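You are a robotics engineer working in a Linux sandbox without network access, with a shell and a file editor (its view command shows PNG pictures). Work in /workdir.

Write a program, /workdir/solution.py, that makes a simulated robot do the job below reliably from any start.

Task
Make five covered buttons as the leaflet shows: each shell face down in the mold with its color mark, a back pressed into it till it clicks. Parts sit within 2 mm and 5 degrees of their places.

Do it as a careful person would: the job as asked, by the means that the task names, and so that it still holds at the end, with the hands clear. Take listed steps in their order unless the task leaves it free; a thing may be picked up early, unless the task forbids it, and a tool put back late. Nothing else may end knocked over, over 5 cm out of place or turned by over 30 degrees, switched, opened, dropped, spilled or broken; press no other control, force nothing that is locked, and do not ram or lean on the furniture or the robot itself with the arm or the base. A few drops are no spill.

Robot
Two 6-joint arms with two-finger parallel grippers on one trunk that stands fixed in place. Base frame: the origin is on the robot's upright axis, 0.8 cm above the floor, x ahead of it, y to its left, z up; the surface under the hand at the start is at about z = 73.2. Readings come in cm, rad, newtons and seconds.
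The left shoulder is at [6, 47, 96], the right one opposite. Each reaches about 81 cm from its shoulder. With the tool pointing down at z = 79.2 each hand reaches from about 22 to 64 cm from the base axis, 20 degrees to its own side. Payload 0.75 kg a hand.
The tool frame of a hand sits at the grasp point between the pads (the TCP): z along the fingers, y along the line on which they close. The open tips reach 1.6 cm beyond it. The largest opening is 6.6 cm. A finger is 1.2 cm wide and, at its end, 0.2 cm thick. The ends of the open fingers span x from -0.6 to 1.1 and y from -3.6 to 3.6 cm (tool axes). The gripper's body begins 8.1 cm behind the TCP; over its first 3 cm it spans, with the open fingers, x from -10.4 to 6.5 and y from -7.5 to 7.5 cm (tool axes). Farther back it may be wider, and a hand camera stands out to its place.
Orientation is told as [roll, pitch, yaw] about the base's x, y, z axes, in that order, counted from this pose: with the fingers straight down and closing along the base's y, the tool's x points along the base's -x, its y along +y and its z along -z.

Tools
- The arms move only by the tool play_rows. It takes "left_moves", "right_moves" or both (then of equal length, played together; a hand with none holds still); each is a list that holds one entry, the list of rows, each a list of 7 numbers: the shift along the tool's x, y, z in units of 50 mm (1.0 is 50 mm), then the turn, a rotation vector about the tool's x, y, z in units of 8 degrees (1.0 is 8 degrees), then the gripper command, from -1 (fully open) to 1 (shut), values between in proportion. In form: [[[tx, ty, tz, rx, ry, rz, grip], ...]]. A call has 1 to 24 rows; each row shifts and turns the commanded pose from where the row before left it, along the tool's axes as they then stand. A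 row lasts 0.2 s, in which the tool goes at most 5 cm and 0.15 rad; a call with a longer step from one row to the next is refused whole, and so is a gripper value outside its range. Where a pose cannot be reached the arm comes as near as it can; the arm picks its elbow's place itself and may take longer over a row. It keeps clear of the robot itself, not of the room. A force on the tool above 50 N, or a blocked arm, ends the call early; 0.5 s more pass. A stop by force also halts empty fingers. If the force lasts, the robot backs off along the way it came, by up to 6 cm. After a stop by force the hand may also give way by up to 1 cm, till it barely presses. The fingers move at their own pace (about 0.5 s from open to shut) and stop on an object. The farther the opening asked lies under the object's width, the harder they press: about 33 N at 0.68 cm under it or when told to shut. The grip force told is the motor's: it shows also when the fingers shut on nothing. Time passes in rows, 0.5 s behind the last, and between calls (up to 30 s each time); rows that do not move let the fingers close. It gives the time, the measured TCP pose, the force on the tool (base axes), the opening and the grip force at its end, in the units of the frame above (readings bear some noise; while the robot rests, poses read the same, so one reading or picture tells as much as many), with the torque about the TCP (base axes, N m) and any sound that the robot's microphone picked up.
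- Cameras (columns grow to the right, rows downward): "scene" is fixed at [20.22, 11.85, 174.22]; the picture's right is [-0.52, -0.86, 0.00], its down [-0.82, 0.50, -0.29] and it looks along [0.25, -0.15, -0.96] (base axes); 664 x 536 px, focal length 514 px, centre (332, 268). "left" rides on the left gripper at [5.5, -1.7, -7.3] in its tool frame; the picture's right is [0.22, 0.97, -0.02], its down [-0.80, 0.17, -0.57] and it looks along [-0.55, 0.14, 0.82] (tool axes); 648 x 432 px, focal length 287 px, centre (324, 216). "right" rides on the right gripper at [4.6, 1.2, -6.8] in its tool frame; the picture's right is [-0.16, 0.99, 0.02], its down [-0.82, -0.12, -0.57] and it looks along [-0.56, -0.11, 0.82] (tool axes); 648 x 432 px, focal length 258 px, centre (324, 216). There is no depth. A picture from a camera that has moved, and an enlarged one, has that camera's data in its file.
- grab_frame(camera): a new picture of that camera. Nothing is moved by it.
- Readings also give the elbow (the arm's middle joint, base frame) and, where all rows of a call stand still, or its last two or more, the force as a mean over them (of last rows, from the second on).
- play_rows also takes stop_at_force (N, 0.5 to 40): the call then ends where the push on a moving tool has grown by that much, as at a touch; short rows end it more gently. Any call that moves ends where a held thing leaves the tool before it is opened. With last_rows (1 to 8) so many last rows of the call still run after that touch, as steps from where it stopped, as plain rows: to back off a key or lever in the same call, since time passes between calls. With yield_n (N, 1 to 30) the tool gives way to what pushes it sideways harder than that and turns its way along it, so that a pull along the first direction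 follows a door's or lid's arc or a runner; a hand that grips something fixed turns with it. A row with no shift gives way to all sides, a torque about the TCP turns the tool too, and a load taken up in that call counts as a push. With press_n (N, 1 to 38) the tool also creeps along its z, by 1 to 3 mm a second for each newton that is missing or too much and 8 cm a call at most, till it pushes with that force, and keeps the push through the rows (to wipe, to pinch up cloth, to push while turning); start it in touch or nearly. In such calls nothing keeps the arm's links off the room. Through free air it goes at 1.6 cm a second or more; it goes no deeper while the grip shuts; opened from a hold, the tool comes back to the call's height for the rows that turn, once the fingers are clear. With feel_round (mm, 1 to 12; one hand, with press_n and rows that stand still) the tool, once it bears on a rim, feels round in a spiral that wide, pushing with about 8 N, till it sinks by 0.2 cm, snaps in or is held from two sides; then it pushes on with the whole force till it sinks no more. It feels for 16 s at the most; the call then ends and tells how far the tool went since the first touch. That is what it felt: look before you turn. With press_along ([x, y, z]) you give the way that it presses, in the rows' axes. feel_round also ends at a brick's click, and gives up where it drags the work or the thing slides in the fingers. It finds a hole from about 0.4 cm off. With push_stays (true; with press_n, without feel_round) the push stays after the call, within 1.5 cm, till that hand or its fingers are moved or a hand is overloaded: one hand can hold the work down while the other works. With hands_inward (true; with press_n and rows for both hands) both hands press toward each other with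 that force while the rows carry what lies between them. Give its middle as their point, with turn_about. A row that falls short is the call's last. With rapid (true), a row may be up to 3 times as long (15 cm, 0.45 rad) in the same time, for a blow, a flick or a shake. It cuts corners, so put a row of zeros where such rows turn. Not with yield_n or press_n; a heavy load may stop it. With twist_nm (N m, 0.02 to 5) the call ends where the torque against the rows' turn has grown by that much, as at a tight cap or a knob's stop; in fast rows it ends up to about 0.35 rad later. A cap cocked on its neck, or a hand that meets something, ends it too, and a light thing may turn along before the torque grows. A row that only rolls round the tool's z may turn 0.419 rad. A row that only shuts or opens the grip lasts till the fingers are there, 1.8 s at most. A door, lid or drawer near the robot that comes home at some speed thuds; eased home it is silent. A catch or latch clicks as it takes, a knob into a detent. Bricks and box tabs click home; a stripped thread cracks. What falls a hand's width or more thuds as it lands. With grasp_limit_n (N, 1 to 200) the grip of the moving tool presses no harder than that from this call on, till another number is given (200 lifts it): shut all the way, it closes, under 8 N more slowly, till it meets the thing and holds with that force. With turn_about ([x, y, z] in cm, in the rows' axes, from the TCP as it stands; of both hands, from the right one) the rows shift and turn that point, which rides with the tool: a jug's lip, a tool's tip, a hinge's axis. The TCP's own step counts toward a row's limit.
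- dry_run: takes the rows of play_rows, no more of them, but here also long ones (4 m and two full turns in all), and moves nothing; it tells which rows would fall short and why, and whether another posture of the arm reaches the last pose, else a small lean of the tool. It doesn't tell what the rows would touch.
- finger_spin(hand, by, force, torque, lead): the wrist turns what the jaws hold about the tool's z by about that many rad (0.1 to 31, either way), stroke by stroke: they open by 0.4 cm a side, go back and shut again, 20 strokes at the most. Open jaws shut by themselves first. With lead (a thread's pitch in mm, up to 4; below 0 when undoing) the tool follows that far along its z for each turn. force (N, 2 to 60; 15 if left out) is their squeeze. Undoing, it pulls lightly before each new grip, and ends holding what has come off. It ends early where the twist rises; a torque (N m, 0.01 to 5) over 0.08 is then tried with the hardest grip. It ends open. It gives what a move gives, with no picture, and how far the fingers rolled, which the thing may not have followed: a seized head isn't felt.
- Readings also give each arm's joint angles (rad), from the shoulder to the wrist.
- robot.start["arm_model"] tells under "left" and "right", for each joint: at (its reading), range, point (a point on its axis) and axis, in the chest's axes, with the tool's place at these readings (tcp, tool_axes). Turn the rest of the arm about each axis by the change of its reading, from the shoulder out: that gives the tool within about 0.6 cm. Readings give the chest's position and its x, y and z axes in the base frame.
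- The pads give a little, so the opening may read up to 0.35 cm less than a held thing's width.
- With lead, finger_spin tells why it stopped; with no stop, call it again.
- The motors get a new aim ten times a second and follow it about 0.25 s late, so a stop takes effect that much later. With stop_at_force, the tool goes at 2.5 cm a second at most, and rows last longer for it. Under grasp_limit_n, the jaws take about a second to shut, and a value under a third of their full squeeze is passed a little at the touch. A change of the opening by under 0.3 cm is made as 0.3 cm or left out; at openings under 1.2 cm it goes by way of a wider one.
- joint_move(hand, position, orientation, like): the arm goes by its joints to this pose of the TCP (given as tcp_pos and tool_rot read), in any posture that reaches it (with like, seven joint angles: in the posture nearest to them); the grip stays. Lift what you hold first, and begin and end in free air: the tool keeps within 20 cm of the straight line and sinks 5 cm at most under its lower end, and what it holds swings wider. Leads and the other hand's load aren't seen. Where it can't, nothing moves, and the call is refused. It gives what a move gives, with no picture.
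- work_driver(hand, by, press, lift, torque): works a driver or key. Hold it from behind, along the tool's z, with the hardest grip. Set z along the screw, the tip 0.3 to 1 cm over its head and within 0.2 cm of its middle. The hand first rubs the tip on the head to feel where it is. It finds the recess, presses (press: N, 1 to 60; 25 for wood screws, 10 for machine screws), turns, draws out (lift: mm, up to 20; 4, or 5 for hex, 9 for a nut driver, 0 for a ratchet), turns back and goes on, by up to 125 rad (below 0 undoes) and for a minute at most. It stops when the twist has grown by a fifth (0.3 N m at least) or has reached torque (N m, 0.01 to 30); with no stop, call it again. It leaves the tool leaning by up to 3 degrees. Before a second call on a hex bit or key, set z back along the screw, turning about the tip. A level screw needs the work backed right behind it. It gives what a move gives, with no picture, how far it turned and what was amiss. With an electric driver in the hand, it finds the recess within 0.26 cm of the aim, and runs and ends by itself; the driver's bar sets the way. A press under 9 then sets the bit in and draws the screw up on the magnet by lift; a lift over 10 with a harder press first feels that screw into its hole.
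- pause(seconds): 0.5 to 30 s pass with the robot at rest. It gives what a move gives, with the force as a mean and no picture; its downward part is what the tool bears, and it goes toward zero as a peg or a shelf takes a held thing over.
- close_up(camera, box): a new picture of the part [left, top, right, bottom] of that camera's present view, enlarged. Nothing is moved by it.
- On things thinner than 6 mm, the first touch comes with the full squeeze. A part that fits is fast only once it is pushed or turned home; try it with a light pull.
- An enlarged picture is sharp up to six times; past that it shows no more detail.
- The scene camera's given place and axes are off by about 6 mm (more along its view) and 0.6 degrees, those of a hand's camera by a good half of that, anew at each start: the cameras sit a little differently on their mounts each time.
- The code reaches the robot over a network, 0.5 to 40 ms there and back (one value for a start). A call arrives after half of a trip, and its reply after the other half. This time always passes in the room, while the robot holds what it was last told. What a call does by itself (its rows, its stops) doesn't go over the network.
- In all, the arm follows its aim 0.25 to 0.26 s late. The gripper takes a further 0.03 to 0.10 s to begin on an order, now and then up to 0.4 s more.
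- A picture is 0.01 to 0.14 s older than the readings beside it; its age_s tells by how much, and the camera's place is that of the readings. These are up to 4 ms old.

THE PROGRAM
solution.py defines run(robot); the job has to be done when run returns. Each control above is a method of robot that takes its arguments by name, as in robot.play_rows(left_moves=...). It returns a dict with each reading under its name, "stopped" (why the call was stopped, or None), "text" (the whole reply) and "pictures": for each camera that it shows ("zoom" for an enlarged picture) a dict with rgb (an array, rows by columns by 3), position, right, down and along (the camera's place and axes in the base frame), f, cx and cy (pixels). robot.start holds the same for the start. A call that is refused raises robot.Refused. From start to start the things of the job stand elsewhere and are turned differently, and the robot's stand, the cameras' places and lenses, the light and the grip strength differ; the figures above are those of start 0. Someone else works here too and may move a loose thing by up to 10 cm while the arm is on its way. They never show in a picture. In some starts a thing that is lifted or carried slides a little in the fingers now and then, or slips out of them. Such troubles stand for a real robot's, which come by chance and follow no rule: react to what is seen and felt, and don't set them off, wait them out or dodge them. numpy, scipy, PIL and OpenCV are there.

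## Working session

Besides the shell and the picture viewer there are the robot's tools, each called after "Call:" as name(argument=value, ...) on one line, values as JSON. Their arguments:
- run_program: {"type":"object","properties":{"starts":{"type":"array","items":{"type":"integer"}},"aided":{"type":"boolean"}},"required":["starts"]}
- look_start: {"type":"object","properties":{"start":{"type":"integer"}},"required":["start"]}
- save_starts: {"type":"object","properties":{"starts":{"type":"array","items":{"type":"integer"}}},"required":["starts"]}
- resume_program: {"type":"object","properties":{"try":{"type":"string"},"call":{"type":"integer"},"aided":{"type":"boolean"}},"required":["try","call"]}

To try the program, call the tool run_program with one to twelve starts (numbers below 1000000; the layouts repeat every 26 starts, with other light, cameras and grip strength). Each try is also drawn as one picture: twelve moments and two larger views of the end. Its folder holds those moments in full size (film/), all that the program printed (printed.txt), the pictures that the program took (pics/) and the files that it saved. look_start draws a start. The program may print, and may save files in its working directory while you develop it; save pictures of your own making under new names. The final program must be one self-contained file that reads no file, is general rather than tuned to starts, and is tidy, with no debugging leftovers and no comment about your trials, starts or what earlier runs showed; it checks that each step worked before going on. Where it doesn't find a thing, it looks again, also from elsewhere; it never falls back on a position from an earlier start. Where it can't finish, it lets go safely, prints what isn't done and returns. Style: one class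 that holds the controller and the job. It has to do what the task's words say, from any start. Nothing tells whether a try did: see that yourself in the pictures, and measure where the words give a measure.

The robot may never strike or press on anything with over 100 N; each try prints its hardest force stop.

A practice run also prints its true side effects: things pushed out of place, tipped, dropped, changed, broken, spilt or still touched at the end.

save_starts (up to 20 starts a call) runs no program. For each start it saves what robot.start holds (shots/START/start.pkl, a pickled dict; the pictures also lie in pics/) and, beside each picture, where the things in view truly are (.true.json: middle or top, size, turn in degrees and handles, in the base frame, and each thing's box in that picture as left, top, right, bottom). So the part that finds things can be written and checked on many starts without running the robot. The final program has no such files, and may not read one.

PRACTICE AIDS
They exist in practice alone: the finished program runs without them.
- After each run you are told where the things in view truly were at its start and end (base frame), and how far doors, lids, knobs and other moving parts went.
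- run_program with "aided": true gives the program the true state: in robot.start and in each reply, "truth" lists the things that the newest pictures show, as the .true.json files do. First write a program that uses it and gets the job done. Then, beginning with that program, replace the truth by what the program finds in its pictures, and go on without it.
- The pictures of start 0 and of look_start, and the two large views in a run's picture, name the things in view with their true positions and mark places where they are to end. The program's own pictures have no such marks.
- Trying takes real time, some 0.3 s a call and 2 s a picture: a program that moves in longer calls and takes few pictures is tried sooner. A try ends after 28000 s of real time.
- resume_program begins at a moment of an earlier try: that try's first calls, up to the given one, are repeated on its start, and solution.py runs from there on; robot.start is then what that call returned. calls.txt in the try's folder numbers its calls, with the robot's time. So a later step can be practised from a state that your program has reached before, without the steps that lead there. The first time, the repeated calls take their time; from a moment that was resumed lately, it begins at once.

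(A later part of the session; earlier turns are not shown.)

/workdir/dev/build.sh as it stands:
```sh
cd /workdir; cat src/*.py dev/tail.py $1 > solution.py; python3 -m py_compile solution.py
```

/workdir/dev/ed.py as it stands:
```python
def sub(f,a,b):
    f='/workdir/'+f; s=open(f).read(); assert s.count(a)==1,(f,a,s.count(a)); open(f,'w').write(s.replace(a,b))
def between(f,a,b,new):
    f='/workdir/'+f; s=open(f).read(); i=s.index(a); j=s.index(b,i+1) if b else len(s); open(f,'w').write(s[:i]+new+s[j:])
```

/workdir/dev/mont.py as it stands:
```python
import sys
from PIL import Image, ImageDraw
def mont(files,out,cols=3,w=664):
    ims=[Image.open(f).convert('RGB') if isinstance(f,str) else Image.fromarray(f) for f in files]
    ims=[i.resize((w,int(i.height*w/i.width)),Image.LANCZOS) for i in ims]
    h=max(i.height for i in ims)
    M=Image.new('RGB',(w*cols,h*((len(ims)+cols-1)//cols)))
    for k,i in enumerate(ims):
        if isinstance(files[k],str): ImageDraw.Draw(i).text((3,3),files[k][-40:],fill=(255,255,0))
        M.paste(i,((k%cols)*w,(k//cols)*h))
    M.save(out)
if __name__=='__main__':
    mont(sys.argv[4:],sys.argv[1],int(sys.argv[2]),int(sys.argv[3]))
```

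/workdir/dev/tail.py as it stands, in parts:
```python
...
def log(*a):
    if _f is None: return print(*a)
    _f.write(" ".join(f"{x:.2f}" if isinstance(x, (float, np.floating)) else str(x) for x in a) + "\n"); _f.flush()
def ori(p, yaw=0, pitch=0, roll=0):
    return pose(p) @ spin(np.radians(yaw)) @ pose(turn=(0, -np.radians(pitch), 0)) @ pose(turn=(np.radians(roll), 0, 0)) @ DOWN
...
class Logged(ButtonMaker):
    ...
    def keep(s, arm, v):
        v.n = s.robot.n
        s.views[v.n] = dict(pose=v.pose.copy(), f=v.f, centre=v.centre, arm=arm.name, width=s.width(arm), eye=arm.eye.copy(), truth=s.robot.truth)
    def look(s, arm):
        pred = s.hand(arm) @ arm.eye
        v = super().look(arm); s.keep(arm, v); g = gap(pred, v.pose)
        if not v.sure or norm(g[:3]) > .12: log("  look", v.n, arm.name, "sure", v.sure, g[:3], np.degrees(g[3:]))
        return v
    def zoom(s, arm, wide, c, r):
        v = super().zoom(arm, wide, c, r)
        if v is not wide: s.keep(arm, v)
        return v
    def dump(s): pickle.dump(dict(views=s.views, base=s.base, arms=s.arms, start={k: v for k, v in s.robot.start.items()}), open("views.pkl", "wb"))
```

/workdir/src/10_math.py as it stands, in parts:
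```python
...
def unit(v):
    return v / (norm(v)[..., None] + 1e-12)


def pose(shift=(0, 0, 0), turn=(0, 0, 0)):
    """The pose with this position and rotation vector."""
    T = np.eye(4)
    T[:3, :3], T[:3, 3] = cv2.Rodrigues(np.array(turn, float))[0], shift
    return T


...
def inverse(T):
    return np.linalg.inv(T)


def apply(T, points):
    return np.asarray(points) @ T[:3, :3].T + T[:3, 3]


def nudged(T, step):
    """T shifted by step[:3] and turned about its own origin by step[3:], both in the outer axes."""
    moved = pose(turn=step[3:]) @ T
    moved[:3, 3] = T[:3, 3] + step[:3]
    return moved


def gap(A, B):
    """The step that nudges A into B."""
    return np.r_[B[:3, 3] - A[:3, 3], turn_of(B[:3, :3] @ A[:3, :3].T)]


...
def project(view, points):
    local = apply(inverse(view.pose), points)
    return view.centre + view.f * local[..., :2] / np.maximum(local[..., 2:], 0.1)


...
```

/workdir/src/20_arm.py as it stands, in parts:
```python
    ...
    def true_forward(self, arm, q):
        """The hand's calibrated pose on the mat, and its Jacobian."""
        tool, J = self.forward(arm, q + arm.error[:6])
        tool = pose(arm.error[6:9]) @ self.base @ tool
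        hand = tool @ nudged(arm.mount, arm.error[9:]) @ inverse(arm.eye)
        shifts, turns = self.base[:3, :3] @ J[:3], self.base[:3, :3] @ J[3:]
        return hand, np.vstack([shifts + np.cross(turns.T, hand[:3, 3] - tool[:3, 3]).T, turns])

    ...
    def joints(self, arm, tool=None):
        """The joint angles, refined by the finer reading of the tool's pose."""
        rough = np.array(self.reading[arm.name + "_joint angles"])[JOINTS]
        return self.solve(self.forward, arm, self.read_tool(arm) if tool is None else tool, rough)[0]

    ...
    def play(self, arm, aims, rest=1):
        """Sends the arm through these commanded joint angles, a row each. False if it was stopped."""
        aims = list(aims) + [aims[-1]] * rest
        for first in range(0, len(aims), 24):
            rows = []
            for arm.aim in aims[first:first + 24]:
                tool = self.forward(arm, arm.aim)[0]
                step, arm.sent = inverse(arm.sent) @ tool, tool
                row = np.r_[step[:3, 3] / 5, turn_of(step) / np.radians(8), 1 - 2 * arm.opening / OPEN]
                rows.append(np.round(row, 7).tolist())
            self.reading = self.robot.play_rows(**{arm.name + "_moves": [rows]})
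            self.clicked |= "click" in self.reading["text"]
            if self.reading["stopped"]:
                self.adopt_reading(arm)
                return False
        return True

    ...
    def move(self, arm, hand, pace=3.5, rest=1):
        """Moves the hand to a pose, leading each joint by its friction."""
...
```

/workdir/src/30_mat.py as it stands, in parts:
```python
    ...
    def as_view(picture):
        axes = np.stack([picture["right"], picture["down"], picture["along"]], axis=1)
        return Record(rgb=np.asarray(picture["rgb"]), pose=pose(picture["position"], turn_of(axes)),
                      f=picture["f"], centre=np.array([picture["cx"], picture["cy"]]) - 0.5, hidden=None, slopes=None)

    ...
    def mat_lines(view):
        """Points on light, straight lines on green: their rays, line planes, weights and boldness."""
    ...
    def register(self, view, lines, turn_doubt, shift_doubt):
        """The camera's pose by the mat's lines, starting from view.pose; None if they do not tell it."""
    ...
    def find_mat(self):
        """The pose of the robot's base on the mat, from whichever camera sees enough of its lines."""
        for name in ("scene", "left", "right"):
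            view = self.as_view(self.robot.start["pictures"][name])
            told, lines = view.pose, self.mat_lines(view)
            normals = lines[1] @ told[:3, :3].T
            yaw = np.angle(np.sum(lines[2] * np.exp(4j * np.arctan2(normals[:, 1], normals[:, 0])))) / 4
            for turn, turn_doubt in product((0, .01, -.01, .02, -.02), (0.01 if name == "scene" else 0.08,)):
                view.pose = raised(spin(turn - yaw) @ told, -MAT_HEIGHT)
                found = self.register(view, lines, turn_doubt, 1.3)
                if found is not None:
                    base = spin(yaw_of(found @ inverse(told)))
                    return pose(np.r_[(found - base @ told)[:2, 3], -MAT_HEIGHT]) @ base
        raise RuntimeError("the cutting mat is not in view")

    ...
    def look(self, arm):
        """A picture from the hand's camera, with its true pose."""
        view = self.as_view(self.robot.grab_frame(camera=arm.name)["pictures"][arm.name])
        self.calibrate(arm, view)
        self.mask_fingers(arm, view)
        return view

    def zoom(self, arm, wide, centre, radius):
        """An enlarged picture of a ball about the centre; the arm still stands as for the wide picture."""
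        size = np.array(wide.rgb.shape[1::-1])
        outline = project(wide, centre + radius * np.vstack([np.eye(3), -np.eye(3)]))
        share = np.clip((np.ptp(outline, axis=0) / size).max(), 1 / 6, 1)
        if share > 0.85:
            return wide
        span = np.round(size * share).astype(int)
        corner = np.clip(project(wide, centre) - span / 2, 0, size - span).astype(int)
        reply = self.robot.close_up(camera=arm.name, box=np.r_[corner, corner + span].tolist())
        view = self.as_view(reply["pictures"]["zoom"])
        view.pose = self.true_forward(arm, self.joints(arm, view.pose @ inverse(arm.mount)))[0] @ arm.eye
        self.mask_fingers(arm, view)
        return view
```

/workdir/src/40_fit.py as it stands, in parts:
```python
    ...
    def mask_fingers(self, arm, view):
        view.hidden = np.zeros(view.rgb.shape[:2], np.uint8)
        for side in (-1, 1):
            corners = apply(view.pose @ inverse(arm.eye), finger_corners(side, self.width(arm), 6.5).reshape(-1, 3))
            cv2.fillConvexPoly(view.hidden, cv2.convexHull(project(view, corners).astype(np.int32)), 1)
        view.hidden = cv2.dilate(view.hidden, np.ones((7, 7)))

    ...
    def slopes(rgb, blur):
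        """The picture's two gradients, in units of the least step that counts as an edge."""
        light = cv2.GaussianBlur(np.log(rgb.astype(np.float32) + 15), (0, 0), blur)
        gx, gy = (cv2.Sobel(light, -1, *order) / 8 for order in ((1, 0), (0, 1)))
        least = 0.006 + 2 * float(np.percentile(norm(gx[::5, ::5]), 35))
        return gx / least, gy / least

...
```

```bash
cd /workdir && grep -v "look.*sure True" runs/012_start55/log.txt | cut -c1-330
```

```text
fingers 0.99 [-0.26 -0.41  0.14 -0.    0.    0.  ]
fingers 0.97 [-0.35  0.12 -0.17  0.    0.   -0.01]
truth {'name': 'button shell', 'centre': [46.4, 32.6, 75.3], 'size': [2.9, 2.9, 1.1], 'yaw': -82.0, 'tilt': 0, 'foot_top_z': [74.8, 75.9]} [52.86 20.42  2.75] yaw -89.7 tilt 0.0
plan left 0.00 [52.84 20.44  2.29] yaw -29.7 tilt 5.0 [48.1   3.54  2.96] yaw -44.7 tilt 5.0 2.91
sight 27 shell [53.18 20.58  2.77] yaw -77.8 tilt 0.1 0.80 moved [0.32 0.15 0.02]
at [ 0.04  0.04 -0.04  0.    0.01 -0.  ]
open 35 [53.2  20.63  2.27] w 4.50 gf 0.10 F [-0.3, 0.2, 3.4]
shut 36 [53.2  20.63  2.27] w 2.82 gf 33.10 F [0.11, -0.26, 2.86]
sight 38 shell [53.2  20.64  2.79] yaw -77.7 tilt 0.8 0.73 moved [0.01 0.07 0.01]
sight 41 shell [53.22 20.38  6.93] yaw -77.4 tilt 1.0 0.73 moved [-0.04  0.    0.09]
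held [ 0.04  0.03 -0.09 -0.02  0.01  0.  ]
block 43 [48.14 -7.6   2.91] yaw -0.0 tilt 0.0 0.48 [-0.03  0.13 -0.01]
block 45 [48.15 -7.6   2.93] yaw 0.0 tilt 0.0 0.51 [ 0.01 -0.    0.03]
down 55 [48.15  3.64  2.99] w 2.82 gf 32.80 F [-2.9, 3.2, 2.7]
[ 0.    0.01  0.11 -0.    0.01  0.  ]
sight 57 shell [48.18  3.66  3.54] yaw -9.5 tilt 1.2 0.72 moved [0.04 0.01 0.1 ]
block 60 [48.15 -7.6   2.91] yaw 0.0 tilt 0.0 0.74 [-0.   -0.   -0.02]
sight 61 shell [48.19  3.66  3.34] yaw 16.5 tilt 0.6 0.79 moved [ 0.04  0.01 -0.08]
in mold [ 0.04  0.01 -0.08] [{'name': 'mold block', 'centre': [44.3, 3.9, 74.6], 'size': [28.2, 9.0, 2.9], 'yaw': -82.0, 'tilt': 0, 'foot_top_z': [73.1, 76.0]}, {'name': 'button shell', 'centre': [43.7, 15.2, 75.9], 'size': [2.9, 2.9, 1.1], 'yaw': -99.0, 'tilt': 0, 'foot_top_z': [75.3, 76.4]}]
truth {'name': 'small button back', 'centre': [55.9, -28.7, 74.7], 'size': [2.3, 2.3, 1.3], 'yaw': 131.0, 'tilt': 0, 'foot_top_z': [74.0, 75.4]} [ 54.04 -41.6    1.25] yaw 123.3 tilt 0.0
plan right 0.23 [ 54.04 -41.6    1.5 ] yaw -56.7 tilt 0.0 [33.22 -9.81  0.55] yaw 90.0 tilt 0.0 0.50
sight 67 back [ 54.58 -41.43   1.35] yaw 123.9 tilt 0.1 0.72 moved [0.53 0.17 0.1 ]
at [ 0.01  0.03 -0.12 -0.    0.01  0.01]
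open 82 [ 54.58 -41.4    1.48] w 2.07 gf 0.00 F [11.5, 3.7, -2.8]
shut 83 [ 54.55 -41.41   1.48] w 0.39 gf 32.90 F [2.46, 0.69, -0.51]
sight 85 back [ 54.6  -41.39   1.38] yaw 124.3 tilt 0.3 0.72 moved [0.02 0.04 0.03]
sight 88 back [ 54.29 -41.34   5.12] yaw 123.3 tilt 0.7 0.73 moved [0.04 0.03 0.1 ]
held [ 0.01  0.04 -0.11 -0.   -0.01  0.  ]
down 100 [33.35 -9.75  0.56] w 0.39 gf 32.70 F [-0.9, -1.6, 10.0]
sight 104 back [ 33.17 -10.02   0.4 ] yaw 89.4 tilt 0.1 0.84 moved [-0.06 -0.21  0.1 ]
plan left 0.02 [ 33.17 -10.02   0.68] yaw -90.6 tilt 5.0 [48.14  3.65  3.65] yaw -45.0 tilt 5.0 0.50
sight 110 back [33.18 -9.95  0.39] yaw 89.6 tilt 0.1 0.80 moved [ 0.01  0.07 -0.01]
at [-0.01 -0.04 -0.01 -0.   -0.    0.  ]
open 120 [ 33.17 -10.     0.66] w 2.10 gf 0.00 F [4.6, -6.7, -5.2]
shut 121 [ 33.23 -10.04   0.67] w 0.39 gf 32.10 F [3.78, -6.85, -0.43]
sight 123 back [33.23 -9.99  0.38] yaw 90.2 tilt 0.4 0.70 moved [ 0.05 -0.04 -0.01]
sight 126 back [33.22 -9.65  4.23] yaw 89.7 tilt 0.8 0.76 moved [-0.01  0.05  0.03]
held [-0.08  0.03 -0.04  0.   -0.02 -0.01]
block 129 [48.15 -7.6   2.92] yaw 0.1 tilt 0.0 0.45 [-0.   -0.01  0.  ]
block 131 [48.13 -7.6   2.92] yaw -0.1 tilt 0.0 0.31 [-0.02  0.    0.  ]
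[-0.01  0.    0.42  0.   -0.    0.  ]
down 139 [48.2   3.53  3.92] w 0.39 gf 33.30 F [-1.1, 1.1, 3.5]
[ 0.02 -0.05  0.3   0.   -0.    0.  ]
sight 141 back [48.14  3.65  3.63] yaw 135.6 tilt 1.1 0.75 moved [-0.03  0.05 -0.05]
3 142 [48.14  3.61  3.79] w 0.39 gf 33.20 F [-6.98, 5.81, 6.04]
6 143 [48.16  3.58  3.78] w 0.39 gf 33.20 F [1.84, -0.98, 9.09]
  !! call 144 None ['heard: snap']
9 144 [48.13  3.63  3.69] w 0.39 gf 33.30 F [-0.95, 0.85, 10.37]
12 145 [48.12  3.64  3.68] w 0.39 gf 32.80 F [1.03, -1.53, 12.66]
15 146 [48.12  3.65  3.67] w 0.39 gf 32.80 F [0.31, -0.43, 16.15]
18 147 [48.11  3.64  3.67] w 0.39 gf 32.50 F [2.74, -2.16, 19.19]
21 148 [48.12  3.65  3.67] w 0.39 gf 32.90 F [1.59, -1.13, 20.68]
24 149 [48.1   3.66  3.64] w 0.39 gf 33.20 F [3.37, -2.78, 24.97]
27 150 [48.07  3.63  3.62] w 0.39 gf 33.30 F [-1.72, 0.97, 26.75]
30 151 [48.06  3.63  3.59] w 0.39 gf 33.30 F [1.7, -1.74, 28.42]
33 152 [48.07  3.67  3.5 ] w 0.39 gf 32.50 F [0.79, -0.86, 29.96]
36 153 [48.06  3.68  3.46] w 0.39 gf 32.90 F [3.24, -2.48, 30.78]
39 154 [48.02  3.69  3.41] w 0.39 gf 33.00 F [4.37, -3.61, 33.89]
42 155 [48.02  3.72  3.33] w 0.39 gf 33.20 F [6.54, -5.08, 36.05]
45 156 [48.02  3.72  3.33] w 0.39 gf 32.70 F [5.72, -4.56, 37.59]
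sight 158 back [48.03  3.73  3.37] yaw 135.2 tilt 0.6 0.65 moved [-0.11  0.08 -0.  ]
eased 159 [48.    3.73  3.34] w 0.39 gf 33.10 F [-2.9, 2.26, 0.99]
block 162 [48.15 -7.61  2.9 ] yaw 0.0 tilt 0.0 0.66 [ 0.02 -0.01 -0.02]
sight 163 back [48.06  3.68  3.38] yaw 134.0 tilt 0.2 0.85 moved [-0.09  0.03  0.03]
in shell [-0.09  0.03  0.03]
```

```bash
cd /workdir && python3 - <<'E'
import sys; sys.path.insert(0,'dev')
from ed import *
between('src/30_mat.py','    def zoom',None,'''    def enlarge(self, camera, wide, centre, radius):
        """An enlarged picture of a ball about the centre; the camera stands as for the wide picture."""
        size = np.array(wide.rgb.shape[1::-1])
        outline = project(wide, centre + radius * unit(np.array(list(product((-1.0, 0, 1), repeat=3)))))
        span = np.round(size * np.clip((np.ptp(outline, axis=0) / size).max(), 1 / 6, 0.8)).astype(int)
        corner = np.clip(project(wide, centre) - span / 2, 0, size - span).astype(int)
        reply = self.robot.close_up(camera=camera, box=np.r_[corner, corner + span].tolist())
        return self.as_view(reply["pictures"]["zoom"])

    def zoom(self, arm, wide, centre, radius):
        view = self.enlarge(arm.name, wide, centre, radius)
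        view.pose = self.true_forward(arm, self.joints(arm, view.pose @ inverse(arm.mount)))[0] @ arm.eye
        self.mask_fingers(arm, view)
        return view

    def calibrate_scene(self):
        """The scene camera's picture, with its true pose."""
        view = self.as_view(self.robot.grab_frame(camera="scene")["pictures"]["scene"])
        lines, guess = self.mat_lines(view), pose(np.mean([arm.error[6:9] for arm in self.arms], axis=0)) @ self.base @ view.pose
        for view.pose in [self.scene.pose] + [nudged(guess, np.r_[np.zeros(5), turn]) for turn in (0, .01, -.01, .02, -.02)]:
            found = self.register(view, lines, 0.01, 1.3)
            if found is not None:
                break
        view.pose = guess if found is None else found
        return view

    def scene_zoom(self, centre, radius):
        view = self.enlarge("scene", self.scene, centre, radius)
        view.pose = self.scene.pose
        return view
''')
sub('src/30_mat.py','''                if found is not None:
                    base =''','''                if found is not None:
                    self.scene = Record(pose=found)
                    base =''')
between('src/40_fit.py','        light = cv2.Gauss','        least =','''        light = cv2.GaussianBlur(rgb.astype(np.float32), (0, 0), blur)
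        level = cv2.blur(cv2.dilate(light, np.ones((7, 7))), (3, 3))
        level = 0.7 * level + 0.3 * level.mean(axis=2, keepdims=True) + 15
        gx, gy = (cv2.Sobel(light, -1, *order) / 8 / level for order in ((1, 0), (0, 1)))
''')
sub('src/20_arm.py','''"click" in self.reading["text"]''','''any(sound in self.reading["text"].partition("heard")[2] for sound in ("snap", "click"))''')
sub('dev/tail.py','''        if v is not wide: s.keep(arm, v)
        return v
''','''        s.keep(arm, v)
        return v
    def keeps(s, v):
        v.n = s.robot.n; s.views[v.n] = dict(pose=v.pose.copy(), f=v.f, centre=v.centre, arm='scene', truth=s.robot.truth); return v
    def calibrate_scene(s): return s.keeps(super().calibrate_scene())
    def scene_zoom(s, c, r): return s.keeps(super().scene_zoom(c, r))
''')
E
cat > dev/exp5.py <<'E'
def run(robot):
    b=Logged(robot); L,R=b.arms; B=lambda *p: apply(b.base,(p[0],p[1],74+p[2]))
    try:
        for a in (R,L):
            b.look(a); b.move(a,ori(B(24,46*a.side,18)))
        p=b.scene.pose; b.scene=b.calibrate_scene(); log(gap(p,b.scene.pose)); T=b.robot.truth
        zt=T[0]['foot_top_z'][0]
        for x,y in product((38,65),(-36,-12,12,36)): b.scene_zoom(B(x,y,1),18)
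        for t in T:
            if 'button back' in t['name'] and (t['tilt']>5 or 'small' in t['name']) or t is T[5]: b.scene_zoom(B(*t['centre'][:2],1.5),4)
    except Exception: log(traceback.format_exc())
    b.dump()
E
sh dev/build.sh dev/exp5.py
```

```text
(no output)
```

Call:
run_program(starts=[26,3,7,16,22,23,24,21], aided=true)

```text
start 26: the program ran to its end; ended at 7 s after 17 calls; force stops 0; side effects: none; picture: runs/013_start26/film.png
truly, at the start (base frame, cm): mold block middle [45.6, 4.1, 74.6], turned -76.0 degrees; button shell middle [44.6, 33.1, 75.3], turned -76.0 degrees; button shell middle [38.3, 22.8, 75.3], turned -76.0 degrees; button shell middle [53.7, 30.1, 75.3], turned -76.0 degrees; button shell middle [36.3, 31.1, 75.3], turned -76.0 degrees; button shell middle [46.6, 24.8, 75.3], turned -76.0 degrees; small button back middle [65.1, -27.9, 74.8], turned -143.0 degrees; medium button back middle [62.0, -24.3, 74.8], turned -79.0 degrees; large button back middle [44.4, -16.2, 74.8], turned 115.0 degrees; medium button back middle [45.2, -28.8, 74.3], turned -116.0 degrees; small button back middle [54.5, -30.2, 74.8], turned -58.0 degrees; shell board middle [44.6, 31.1, 74.0], turned -76.0 degrees; backs board middle [57.3, -20.3, 73.7], turned -76.0 degrees
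truly, at the end (base frame, cm): mold block middle [45.6, 4.1, 74.6], turned -76.0 degrees; button shell middle [44.6, 33.1, 75.3], turned -76.0 degrees; button shell middle [38.3, 22.8, 75.3], turned -76.0 degrees; button shell middle [53.7, 30.1, 75.3], turned -76.0 degrees; button shell middle [36.3, 31.1, 75.3], turned -76.0 degrees; button shell middle [46.6, 24.8, 75.3], turned -76.0 degrees; small button back middle [65.1, -27.9, 74.8], turned -143.0 degrees; medium button back middle [62.0, -24.3, 74.8], turned -79.0 degrees; large button back middle [44.4, -16.2, 74.8], turned 115.0 degrees; medium button back middle [45.2, -28.8, 74.3], turned -116.0 degrees; small button back middle [54.5, -30.2, 74.8], turned -58.0 degrees; folded yellow t-shirt middle [36.3, 59.0, 76.3], turned -75.0 degrees; folded yellow t-shirt middle [37.1, 59.6, 74.2], turned -78.0 degrees; shell board middle [44.6, 31.1, 74.0], turned -76.0 degrees

start 3: the program ran to its end; ended at 7 s after 17 calls; force stops 0; side effects: none; picture: runs/013_start3/film.png
truly, at the start (base frame, cm): mold block middle [44.3, 3.9, 74.6], turned -82.0 degrees; button shell middle [46.4, 32.6, 75.3], turned -82.0 degrees; button shell middle [39.7, 24.2, 75.3], turned -82.0 degrees; button shell middle [54.3, 29.1, 75.3], turned -82.0 degrees; button shell middle [38.7, 31.6, 75.3], turned -82.0 degrees; button shell middle [47.4, 25.2, 75.3], turned -82.0 degrees; small button back middle [66.2, -17.0, 74.7], turned -67.0 degrees; medium button back middle [49.9, -30.1, 74.7], turned 116.0 degrees; large button back middle [62.2, -25.6, 74.7], turned -38.0 degrees; medium button back middle [41.9, -31.8, 74.5], turned 123.0 degrees; small button back middle [55.9, -28.7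, 74.7], turned 131.0 degrees; backs board middle [53.9, -21.8, 73.6], turned -89.0 degrees; shell board middle [46.3, 30.9, 73.9], turned -82.0 degrees
truly, at the end (base frame, cm): mold block middle [44.3, 3.9, 74.6], turned -82.0 degrees; button shell middle [46.4, 32.6, 75.3], turned -82.0 degrees; button shell middle [39.7, 24.2, 75.3], turned -82.0 degrees; button shell middle [54.3, 29.1, 75.3], turned -82.0 degrees; button shell middle [38.7, 31.6, 75.3], turned -82.0 degrees; button shell middle [47.4, 25.2, 75.3], turned -82.0 degrees; small button back middle [66.2, -17.0, 74.7], turned -67.0 degrees; medium button back middle [49.9, -30.1, 74.7], turned 116.0 degrees; large button back middle [62.2, -25.6, 74.7], turned -38.0 degrees; medium button back middle [41.9, -31.8, 74.5], turned 123.0 degrees; small button back middle [55.9, -28.7, 74.7], turned 131.0 degrees; folded yellow t-shirt middle [41.0, 59.5, 76.2], turned -81.0 degrees; folded yellow t-shirt middle [41.9, 60.0, 74.1], turned -84.0 degrees; shell board middle [46.3, 30.9, 73.9], turned -82.0 degrees; backs board middle [53.9, -21.8, 73.6], turned -89.0 degrees

start 7: the program ran to its end; ended at 7 s after 17 calls; force stops 0; side effects: none; picture: runs/013_start7/film.png
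truly, at the start (base frame, cm): mold block middle [54.1, 0.1, 74.6], turned -88.0 degrees; button shell middle [58.8, 28.7, 75.2], turned -88.0 degrees; button shell middle [50.7, 20.0, 75.2], turned -88.0 degrees; button shell middle [67.1, 24.0, 75.2], turned -88.0 degrees; button shell middle [50.4, 28.3, 75.2], turned -88.0 degrees; button shell middle [59.2, 20.4, 75.2], turned -88.0 degrees; small button back middle [55.9, -33.4, 74.8], turned -138.0 degrees; medium button back middle [74.9, -29.1, 73.8], turned -34.0 degrees; large button back middle [49.7, -36.0, 74.8], turned 167.0 degrees; medium button back middle [48.7, -27.3, 74.6], turned 101.0 degrees; small button back middle [46.7, -19.7, 73.8], turned -159.0 degrees; shell board middle [58.5, 26.8, 73.9], turned -88.0 degrees; backs board middle [60.8, -26.2, 73.7], turned -88.0 degrees
truly, at the end (base frame, cm): mold block middle [54.1, 0.1, 74.6], turned -88.0 degrees; button shell middle [58.8, 28.7, 75.2], turned -88.0 degrees; button shell middle [50.7, 20.0, 75.2], turned -88.0 degrees; button shell middle [67.1, 24.0, 75.2], turned -88.0 degrees; button shell middle [50.4, 28.3, 75.2], turned -88.0 degrees; button shell middle [59.2, 20.4, 75.2], turned -88.0 degrees; small button back middle [55.9, -33.4, 74.8], turned -138.0 degrees; medium button back middle [74.9, -29.1, 73.8], turned -34.0 degrees; large button back middle [49.7, -36.0, 74.8], turned 167.0 degrees; medium button back middle [48.7, -27.3, 74.6], turned 101.0 degrees; small button back middle [46.7, -19.7, 73.8], turned -159.0 degrees; folded yellow t-shirt middle [55.7, 55.7, 76.3], turned -86.0 degrees; folded yellow t-shirt middle [56.7, 56.2, 74.2], turned -89.0 degrees; shell board middle [58.5, 26.8, 73.9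], turned -88.0 degrees

start 16: the program ran to its end; ended at 6 s after 17 calls; force stops 0; side effects: none; picture: runs/013_start16/film.png
truly, at the start (base frame, cm): mold block middle [52.8, -0.6, 76.4], turned -93.0 degrees; button shell middle [60.2, 27.2, 77.1], turned -93.0 degrees; button shell middle [51.4, 19.9, 77.1], turned -93.0 degrees; button shell middle [67.9, 22.1, 77.1], turned -93.0 degrees; button shell middle [51.8, 27.7, 77.1], turned -93.0 degrees; button shell middle [59.8, 19.5, 77.1], turned -93.0 degrees; small button back middle [43.1, -24.0, 75.5], turned 172.0 degrees; medium button back middle [53.6, -37.7, 76.1], turned -79.0 degrees; large button back middle [65.2, -25.1, 76.5], turned -108.0 degrees; medium button back middle [49.2, -21.2, 76.5], turned -83.0 degrees; small button back middle [62.6, -35.9, 76.5], turned -57.0 degrees; folded yellow t-shirt middle [59.8, 54.6, 78.0], turned -92.0 degrees; folded yellow t-shirt middle [60.9, 54.9, 75.8], turned -95.0 degrees; backs board middle [56.8, -27.4, 75.3], turned -93.0 degrees
truly, at the end (base frame, cm): mold block middle [52.8, -0.6, 76.4], turned -93.0 degrees; button shell middle [60.2, 27.2, 77.1], turned -93.0 degrees; button shell middle [51.4, 19.9, 77.1], turned -93.0 degrees; button shell middle [67.9, 22.1, 77.1], turned -93.0 degrees; button shell middle [51.8, 27.7, 77.1], turned -93.0 degrees; button shell middle [59.8, 19.5, 77.1], turned -93.0 degrees; small button back middle [43.1, -24.0, 75.5], turned 172.0 degrees; medium button back middle [53.6, -37.7, 76.1], turned -79.0 degrees; large button back middle [65.2, -25.1, 76.5], turned -108.0 degrees; medium button back middle [49.2, -21.2, 76.5], turned -83.0 degrees; small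 button back middle [62.6, -35.9, 76.5], turned -57.0 degrees; folded yellow t-shirt middle [59.8, 54.6, 78.0], turned -92.0 degrees; backs board middle [56.8, -27.4, 75.3], turned -93.0 degrees; folded yellow t-shirt middle [60.9, 54.9, 75.8], turned -95.0 degrees

start 22: the program ran to its end; ended at 6 s after 17 calls; force stops 0; side effects: none; picture: runs/013_start22/film.png
truly, at the start (base frame, cm): mold block middle [44.0, 6.2, 74.8], turned -88.0 degrees; button shell middle [49.1, 34.6, 75.7], turned -88.0 degrees; button shell middle [41.6, 26.7, 75.7], turned -88.0 degrees; button shell middle [56.6, 30.2, 75.7], turned -88.0 degrees; button shell middle [41.4, 34.4, 75.7], turned -88.0 degrees; button shell middle [49.3, 26.9, 75.7], turned -88.0 degrees; small button back middle [44.1, -28.1, 75.0], turned 73.0 degrees; medium button back middle [53.8, -29.4, 75.0], turned -128.0 degrees; large button back middle [36.6, -15.3, 74.5], turned -169.0 degrees; medium button back middle [61.3, -24.8, 75.0], turned -148.0 degrees; small button back middle [39.8, -28.0, 75.0], turned -62.0 degrees; shell board middle [48.8, 32.8, 74.3], turned -88.0 degrees; backs board middle [50.5, -20.6, 73.9], turned -87.0 degrees
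truly, at the end (base frame, cm): mold block middle [44.0, 6.2, 74.8], turned -88.0 degrees; button shell middle [49.1, 34.6, 75.7], turned -88.0 degrees; button shell middle [41.6, 26.7, 75.7], turned -88.0 degrees; button shell middle [56.6, 30.2, 75.7], turned -88.0 degrees; button shell middle [41.4, 34.4, 75.7], turned -88.0 degrees; button shell middle [49.3, 26.9, 75.7], turned -88.0 degrees; small button back middle [44.1, -28.1, 75.0], turned 73.0 degrees; medium button back middle [53.8, -29.4, 75.0], turned -128.0 degrees; large button back middle [36.6, -15.3, 74.5], turned -169.0 degrees; medium button back middle [61.3, -24.8, 75.0], turned -148.0 degrees; small button back middle [39.8, -28.0, 75.0], turned -62.0 degrees; folded yellow t-shirt middle [46.5, 61.8, 76.5], turned -87.0 degrees; folded yellow t-shirt middle [47.5, 62.2, 74.4], turned -90.0 degrees; shell board middle [48.8, 32.8, 74.3], turned -88.0 degrees; backs board middle [50.5, -20.6, 73.9], turned -87.0 degrees

start 23: the program ran to its end; ended at 6 s after 16 calls; force stops 0; side effects: none; picture: runs/013_start23/film.png
truly, at the start (base frame, cm): mold block middle [46.4, 3.1, 74.6], turned -90.0 degrees; button shell middle [52.2, 31.5, 75.4], turned -90.0 degrees; button shell middle [43.9, 23.0, 75.4], turned -90.0 degrees; button shell middle [60.2, 26.5, 75.4], turned -90.0 degrees; button shell middle [43.9, 31.5, 75.4], turned -90.0 degrees; button shell middle [52.3, 23.1, 75.4], turned -90.0 degrees; small button back middle [45.8, -29.9, 74.7], turned -57.0 degrees; medium button back middle [52.4, -17.6, 74.7], turned -65.0 degrees; large button back middle [60.9, -31.9, 74.7], turned 1.0 degrees; medium button back middle [42.2, -18.4,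 74.7], turned -152.0 degrees; small button back middle [40.7, -33.4, 74.3], turned -146.0 degrees; backs board middle [52.0, -23.4, 73.5], turned -90.0 degrees; shell board middle [51.9, 29.6, 73.9], turned -90.0 degrees
truly, at the end (base frame, cm): mold block middle [46.4, 3.1, 74.6], turned -90.0 degrees; button shell middle [52.2, 31.5, 75.4], turned -90.0 degrees; button shell middle [43.9, 23.0, 75.4], turned -90.0 degrees; button shell middle [60.2, 26.5, 75.4], turned -90.0 degrees; button shell middle [43.9, 31.5, 75.4], turned -90.0 degrees; button shell middle [52.3, 23.1, 75.4], turned -90.0 degrees; small button back middle [45.8, -29.9, 74.7], turned -57.0 degrees; medium button back middle [52.4, -17.6, 74.7], turned -65.0 degrees; large button back middle [60.9, -31.9, 74.7], turned 1.0 degrees; medium button back middle [42.2, -18.4, 74.7], turned -152.0 degrees; small button back middle [40.7, -33.4, 74.3], turned -146.0 degrees; folded yellow t-shirt middle [50.3, 58.6, 76.2], turned -89.0 degrees; folded yellow t-shirt middle [51.3, 59.0, 74.1], turned -91.0 degrees; shell board middle [51.9, 29.6, 73.9], turned -90.0 degrees; backs board middle [52.0, -23.4, 73.5], turned -90.0 degrees

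start 24: the program ran to its end; ended at 6 s after 17 calls; force stops 0; side effects: none; picture: runs/013_start24/film.png
truly, at the start (base frame, cm): mold block middle [45.8, -7.6, 75.5], turned -84.0 degrees; button shell middle [48.7, 21.1, 76.2], turned -84.0 degrees; button shell middle [41.5, 12.4, 76.2], turned -84.0 degrees; button shell middle [56.9, 17.2, 76.2], turned -84.0 degrees; button shell middle [40.7, 20.3, 76.2], turned -84.0 degrees; button shell middle [49.5, 13.3, 76.2], turned -84.0 degrees; small button back middle [55.3, -40.7, 75.6], turned 28.0 degrees; medium button back middle [64.6, -37.1, 75.6], turned 133.0 degrees; large button back middle [42.5, -42.1, 75.6], turned 90.0 degrees; medium button back middle [40.5, -31.7, 75.5], turned 149.0 degrees; small button back middle [39.7, -24.9, 75.3], turned 59.0 degrees; backs board middle [54.1, -33.4, 74.5], turned -84.0 degrees; shell board middle [48.5, 19.3, 74.8], turned -84.0 degrees
truly, at the end (base frame, cm): mold block middle [45.8, -7.6, 75.5], turned -84.0 degrees; button shell middle [48.7, 21.1, 76.2], turned -84.0 degrees; button shell middle [41.5, 12.4, 76.2], turned -84.0 degrees; button shell middle [56.9, 17.2, 76.2], turned -84.0 degrees; button shell middle [40.7, 20.3, 76.2], turned -84.0 degrees; button shell middle [49.5, 13.3, 76.2], turned -84.0 degrees; small button back middle [55.3, -40.7, 75.6], turned 28.0 degrees; medium button back middle [64.6, -37.1, 75.6], turned 133.0 degrees; large button back middle [42.5, -42.1, 75.6], turned 90.0 degrees; medium button back middle [40.5, -31.7, 75.5], turned 149.0 degrees; small button back middle [39.7, -24.9, 75.3], turned 59.0 degrees; folded yellow t-shirt middle [44.0, 48.0, 77.1], turned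 -83.0 degrees; folded yellow t-shirt middle [44.9, 48.5, 75.0], turned -85.0 degrees; backs board middle [54.1, -33.4, 74.5], turned -84.0 degrees; shell board middle [48.5, 19.3, 74.8], turned -84.0 degrees

start 21: the program ran to its end; ended at 6 s after 16 calls; force stops 0; side effects: none; picture: runs/013_start21/film.png
truly, at the start (base frame, cm): mold block middle [55.6, -3.4, 76.3], turned -82.0 degrees; button shell middle [57.4, 25.5, 77.0], turned -82.0 degrees; button shell middle [50.8, 16.3, 77.0], turned -82.0 degrees; button shell middle [65.5, 21.7, 77.0], turned -82.0 degrees; button shell middle [49.6, 24.4, 77.0], turned -82.0 degrees; button shell middle [58.6, 17.4, 77.0], turned -82.0 degrees; small button back middle [55.8, -28.5, 76.4], turned -106.0 degrees; medium button back middle [72.7, -36.9, 76.4], turned 29.0 degrees; large button back middle [55.6, -36.1, 76.4], turned -67.0 degrees; medium button back middle [65.0, -38.6, 76.4], turned -81.0 degrees; small button back middle [56.0, -20.1, 76.4], turned 94.0 degrees; shell board middle [57.3, 23.7, 75.7], turned -82.0 degrees
truly, at the end (base frame, cm): mold block middle [55.6, -3.4, 76.3], turned -82.0 degrees; button shell middle [57.4, 25.5, 77.0], turned -82.0 degrees; button shell middle [50.8, 16.3, 77.0], turned -82.0 degrees; button shell middle [65.5, 21.7, 77.0], turned -82.0 degrees; button shell middle [49.6, 24.4, 77.0], turned -82.0 degrees; button shell middle [58.6, 17.4, 77.0], turned -82.0 degrees; small button back middle [55.8, -28.5, 76.4], turned -106.0 degrees; medium button back middle [72.7, -36.9, 76.4], turned 29.0 degrees; large button back middle [55.6, -36.1, 76.4], turned -67.0 degrees; medium button back middle [65.0, -38.6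, 76.4], turned -81.0 degrees; small button back middle [56.0, -20.1, 76.4], turned 94.0 degrees; folded yellow t-shirt middle [51.7, 52.2, 78.0], turned -81.0 degrees; folded yellow t-shirt middle [52.7, 52.7, 75.9], turned -83.0 degrees; shell board middle [57.3, 23.7, 75.7], turned -82.0 degrees
```

```bash
cd /workdir; grep -hv "look.*sure True" runs/013*/log.txt | cut -c1-200; python3 dev/mont.py v/a.png 4 400 $(ls runs/013_start7/pics/0*.png | tail -12)
```

```text
[-0.03  0.02 -0.01 -0.   -0.   -0.  ]
[-0.01  0.   -0.   -0.   -0.   -0.  ]
[ 0.01 -0.   -0.04 -0.   -0.    0.  ]
[ 0.09 -0.    0.01  0.    0.    0.  ]
[ 0.   -0.05 -0.    0.    0.   -0.  ]
[ 0.06  0.04 -0.01 -0.    0.    0.  ]
[ 0.04  0.05 -0.   -0.    0.   -0.  ]
[ 0.01  0.    0.   -0.    0.   -0.  ]
```

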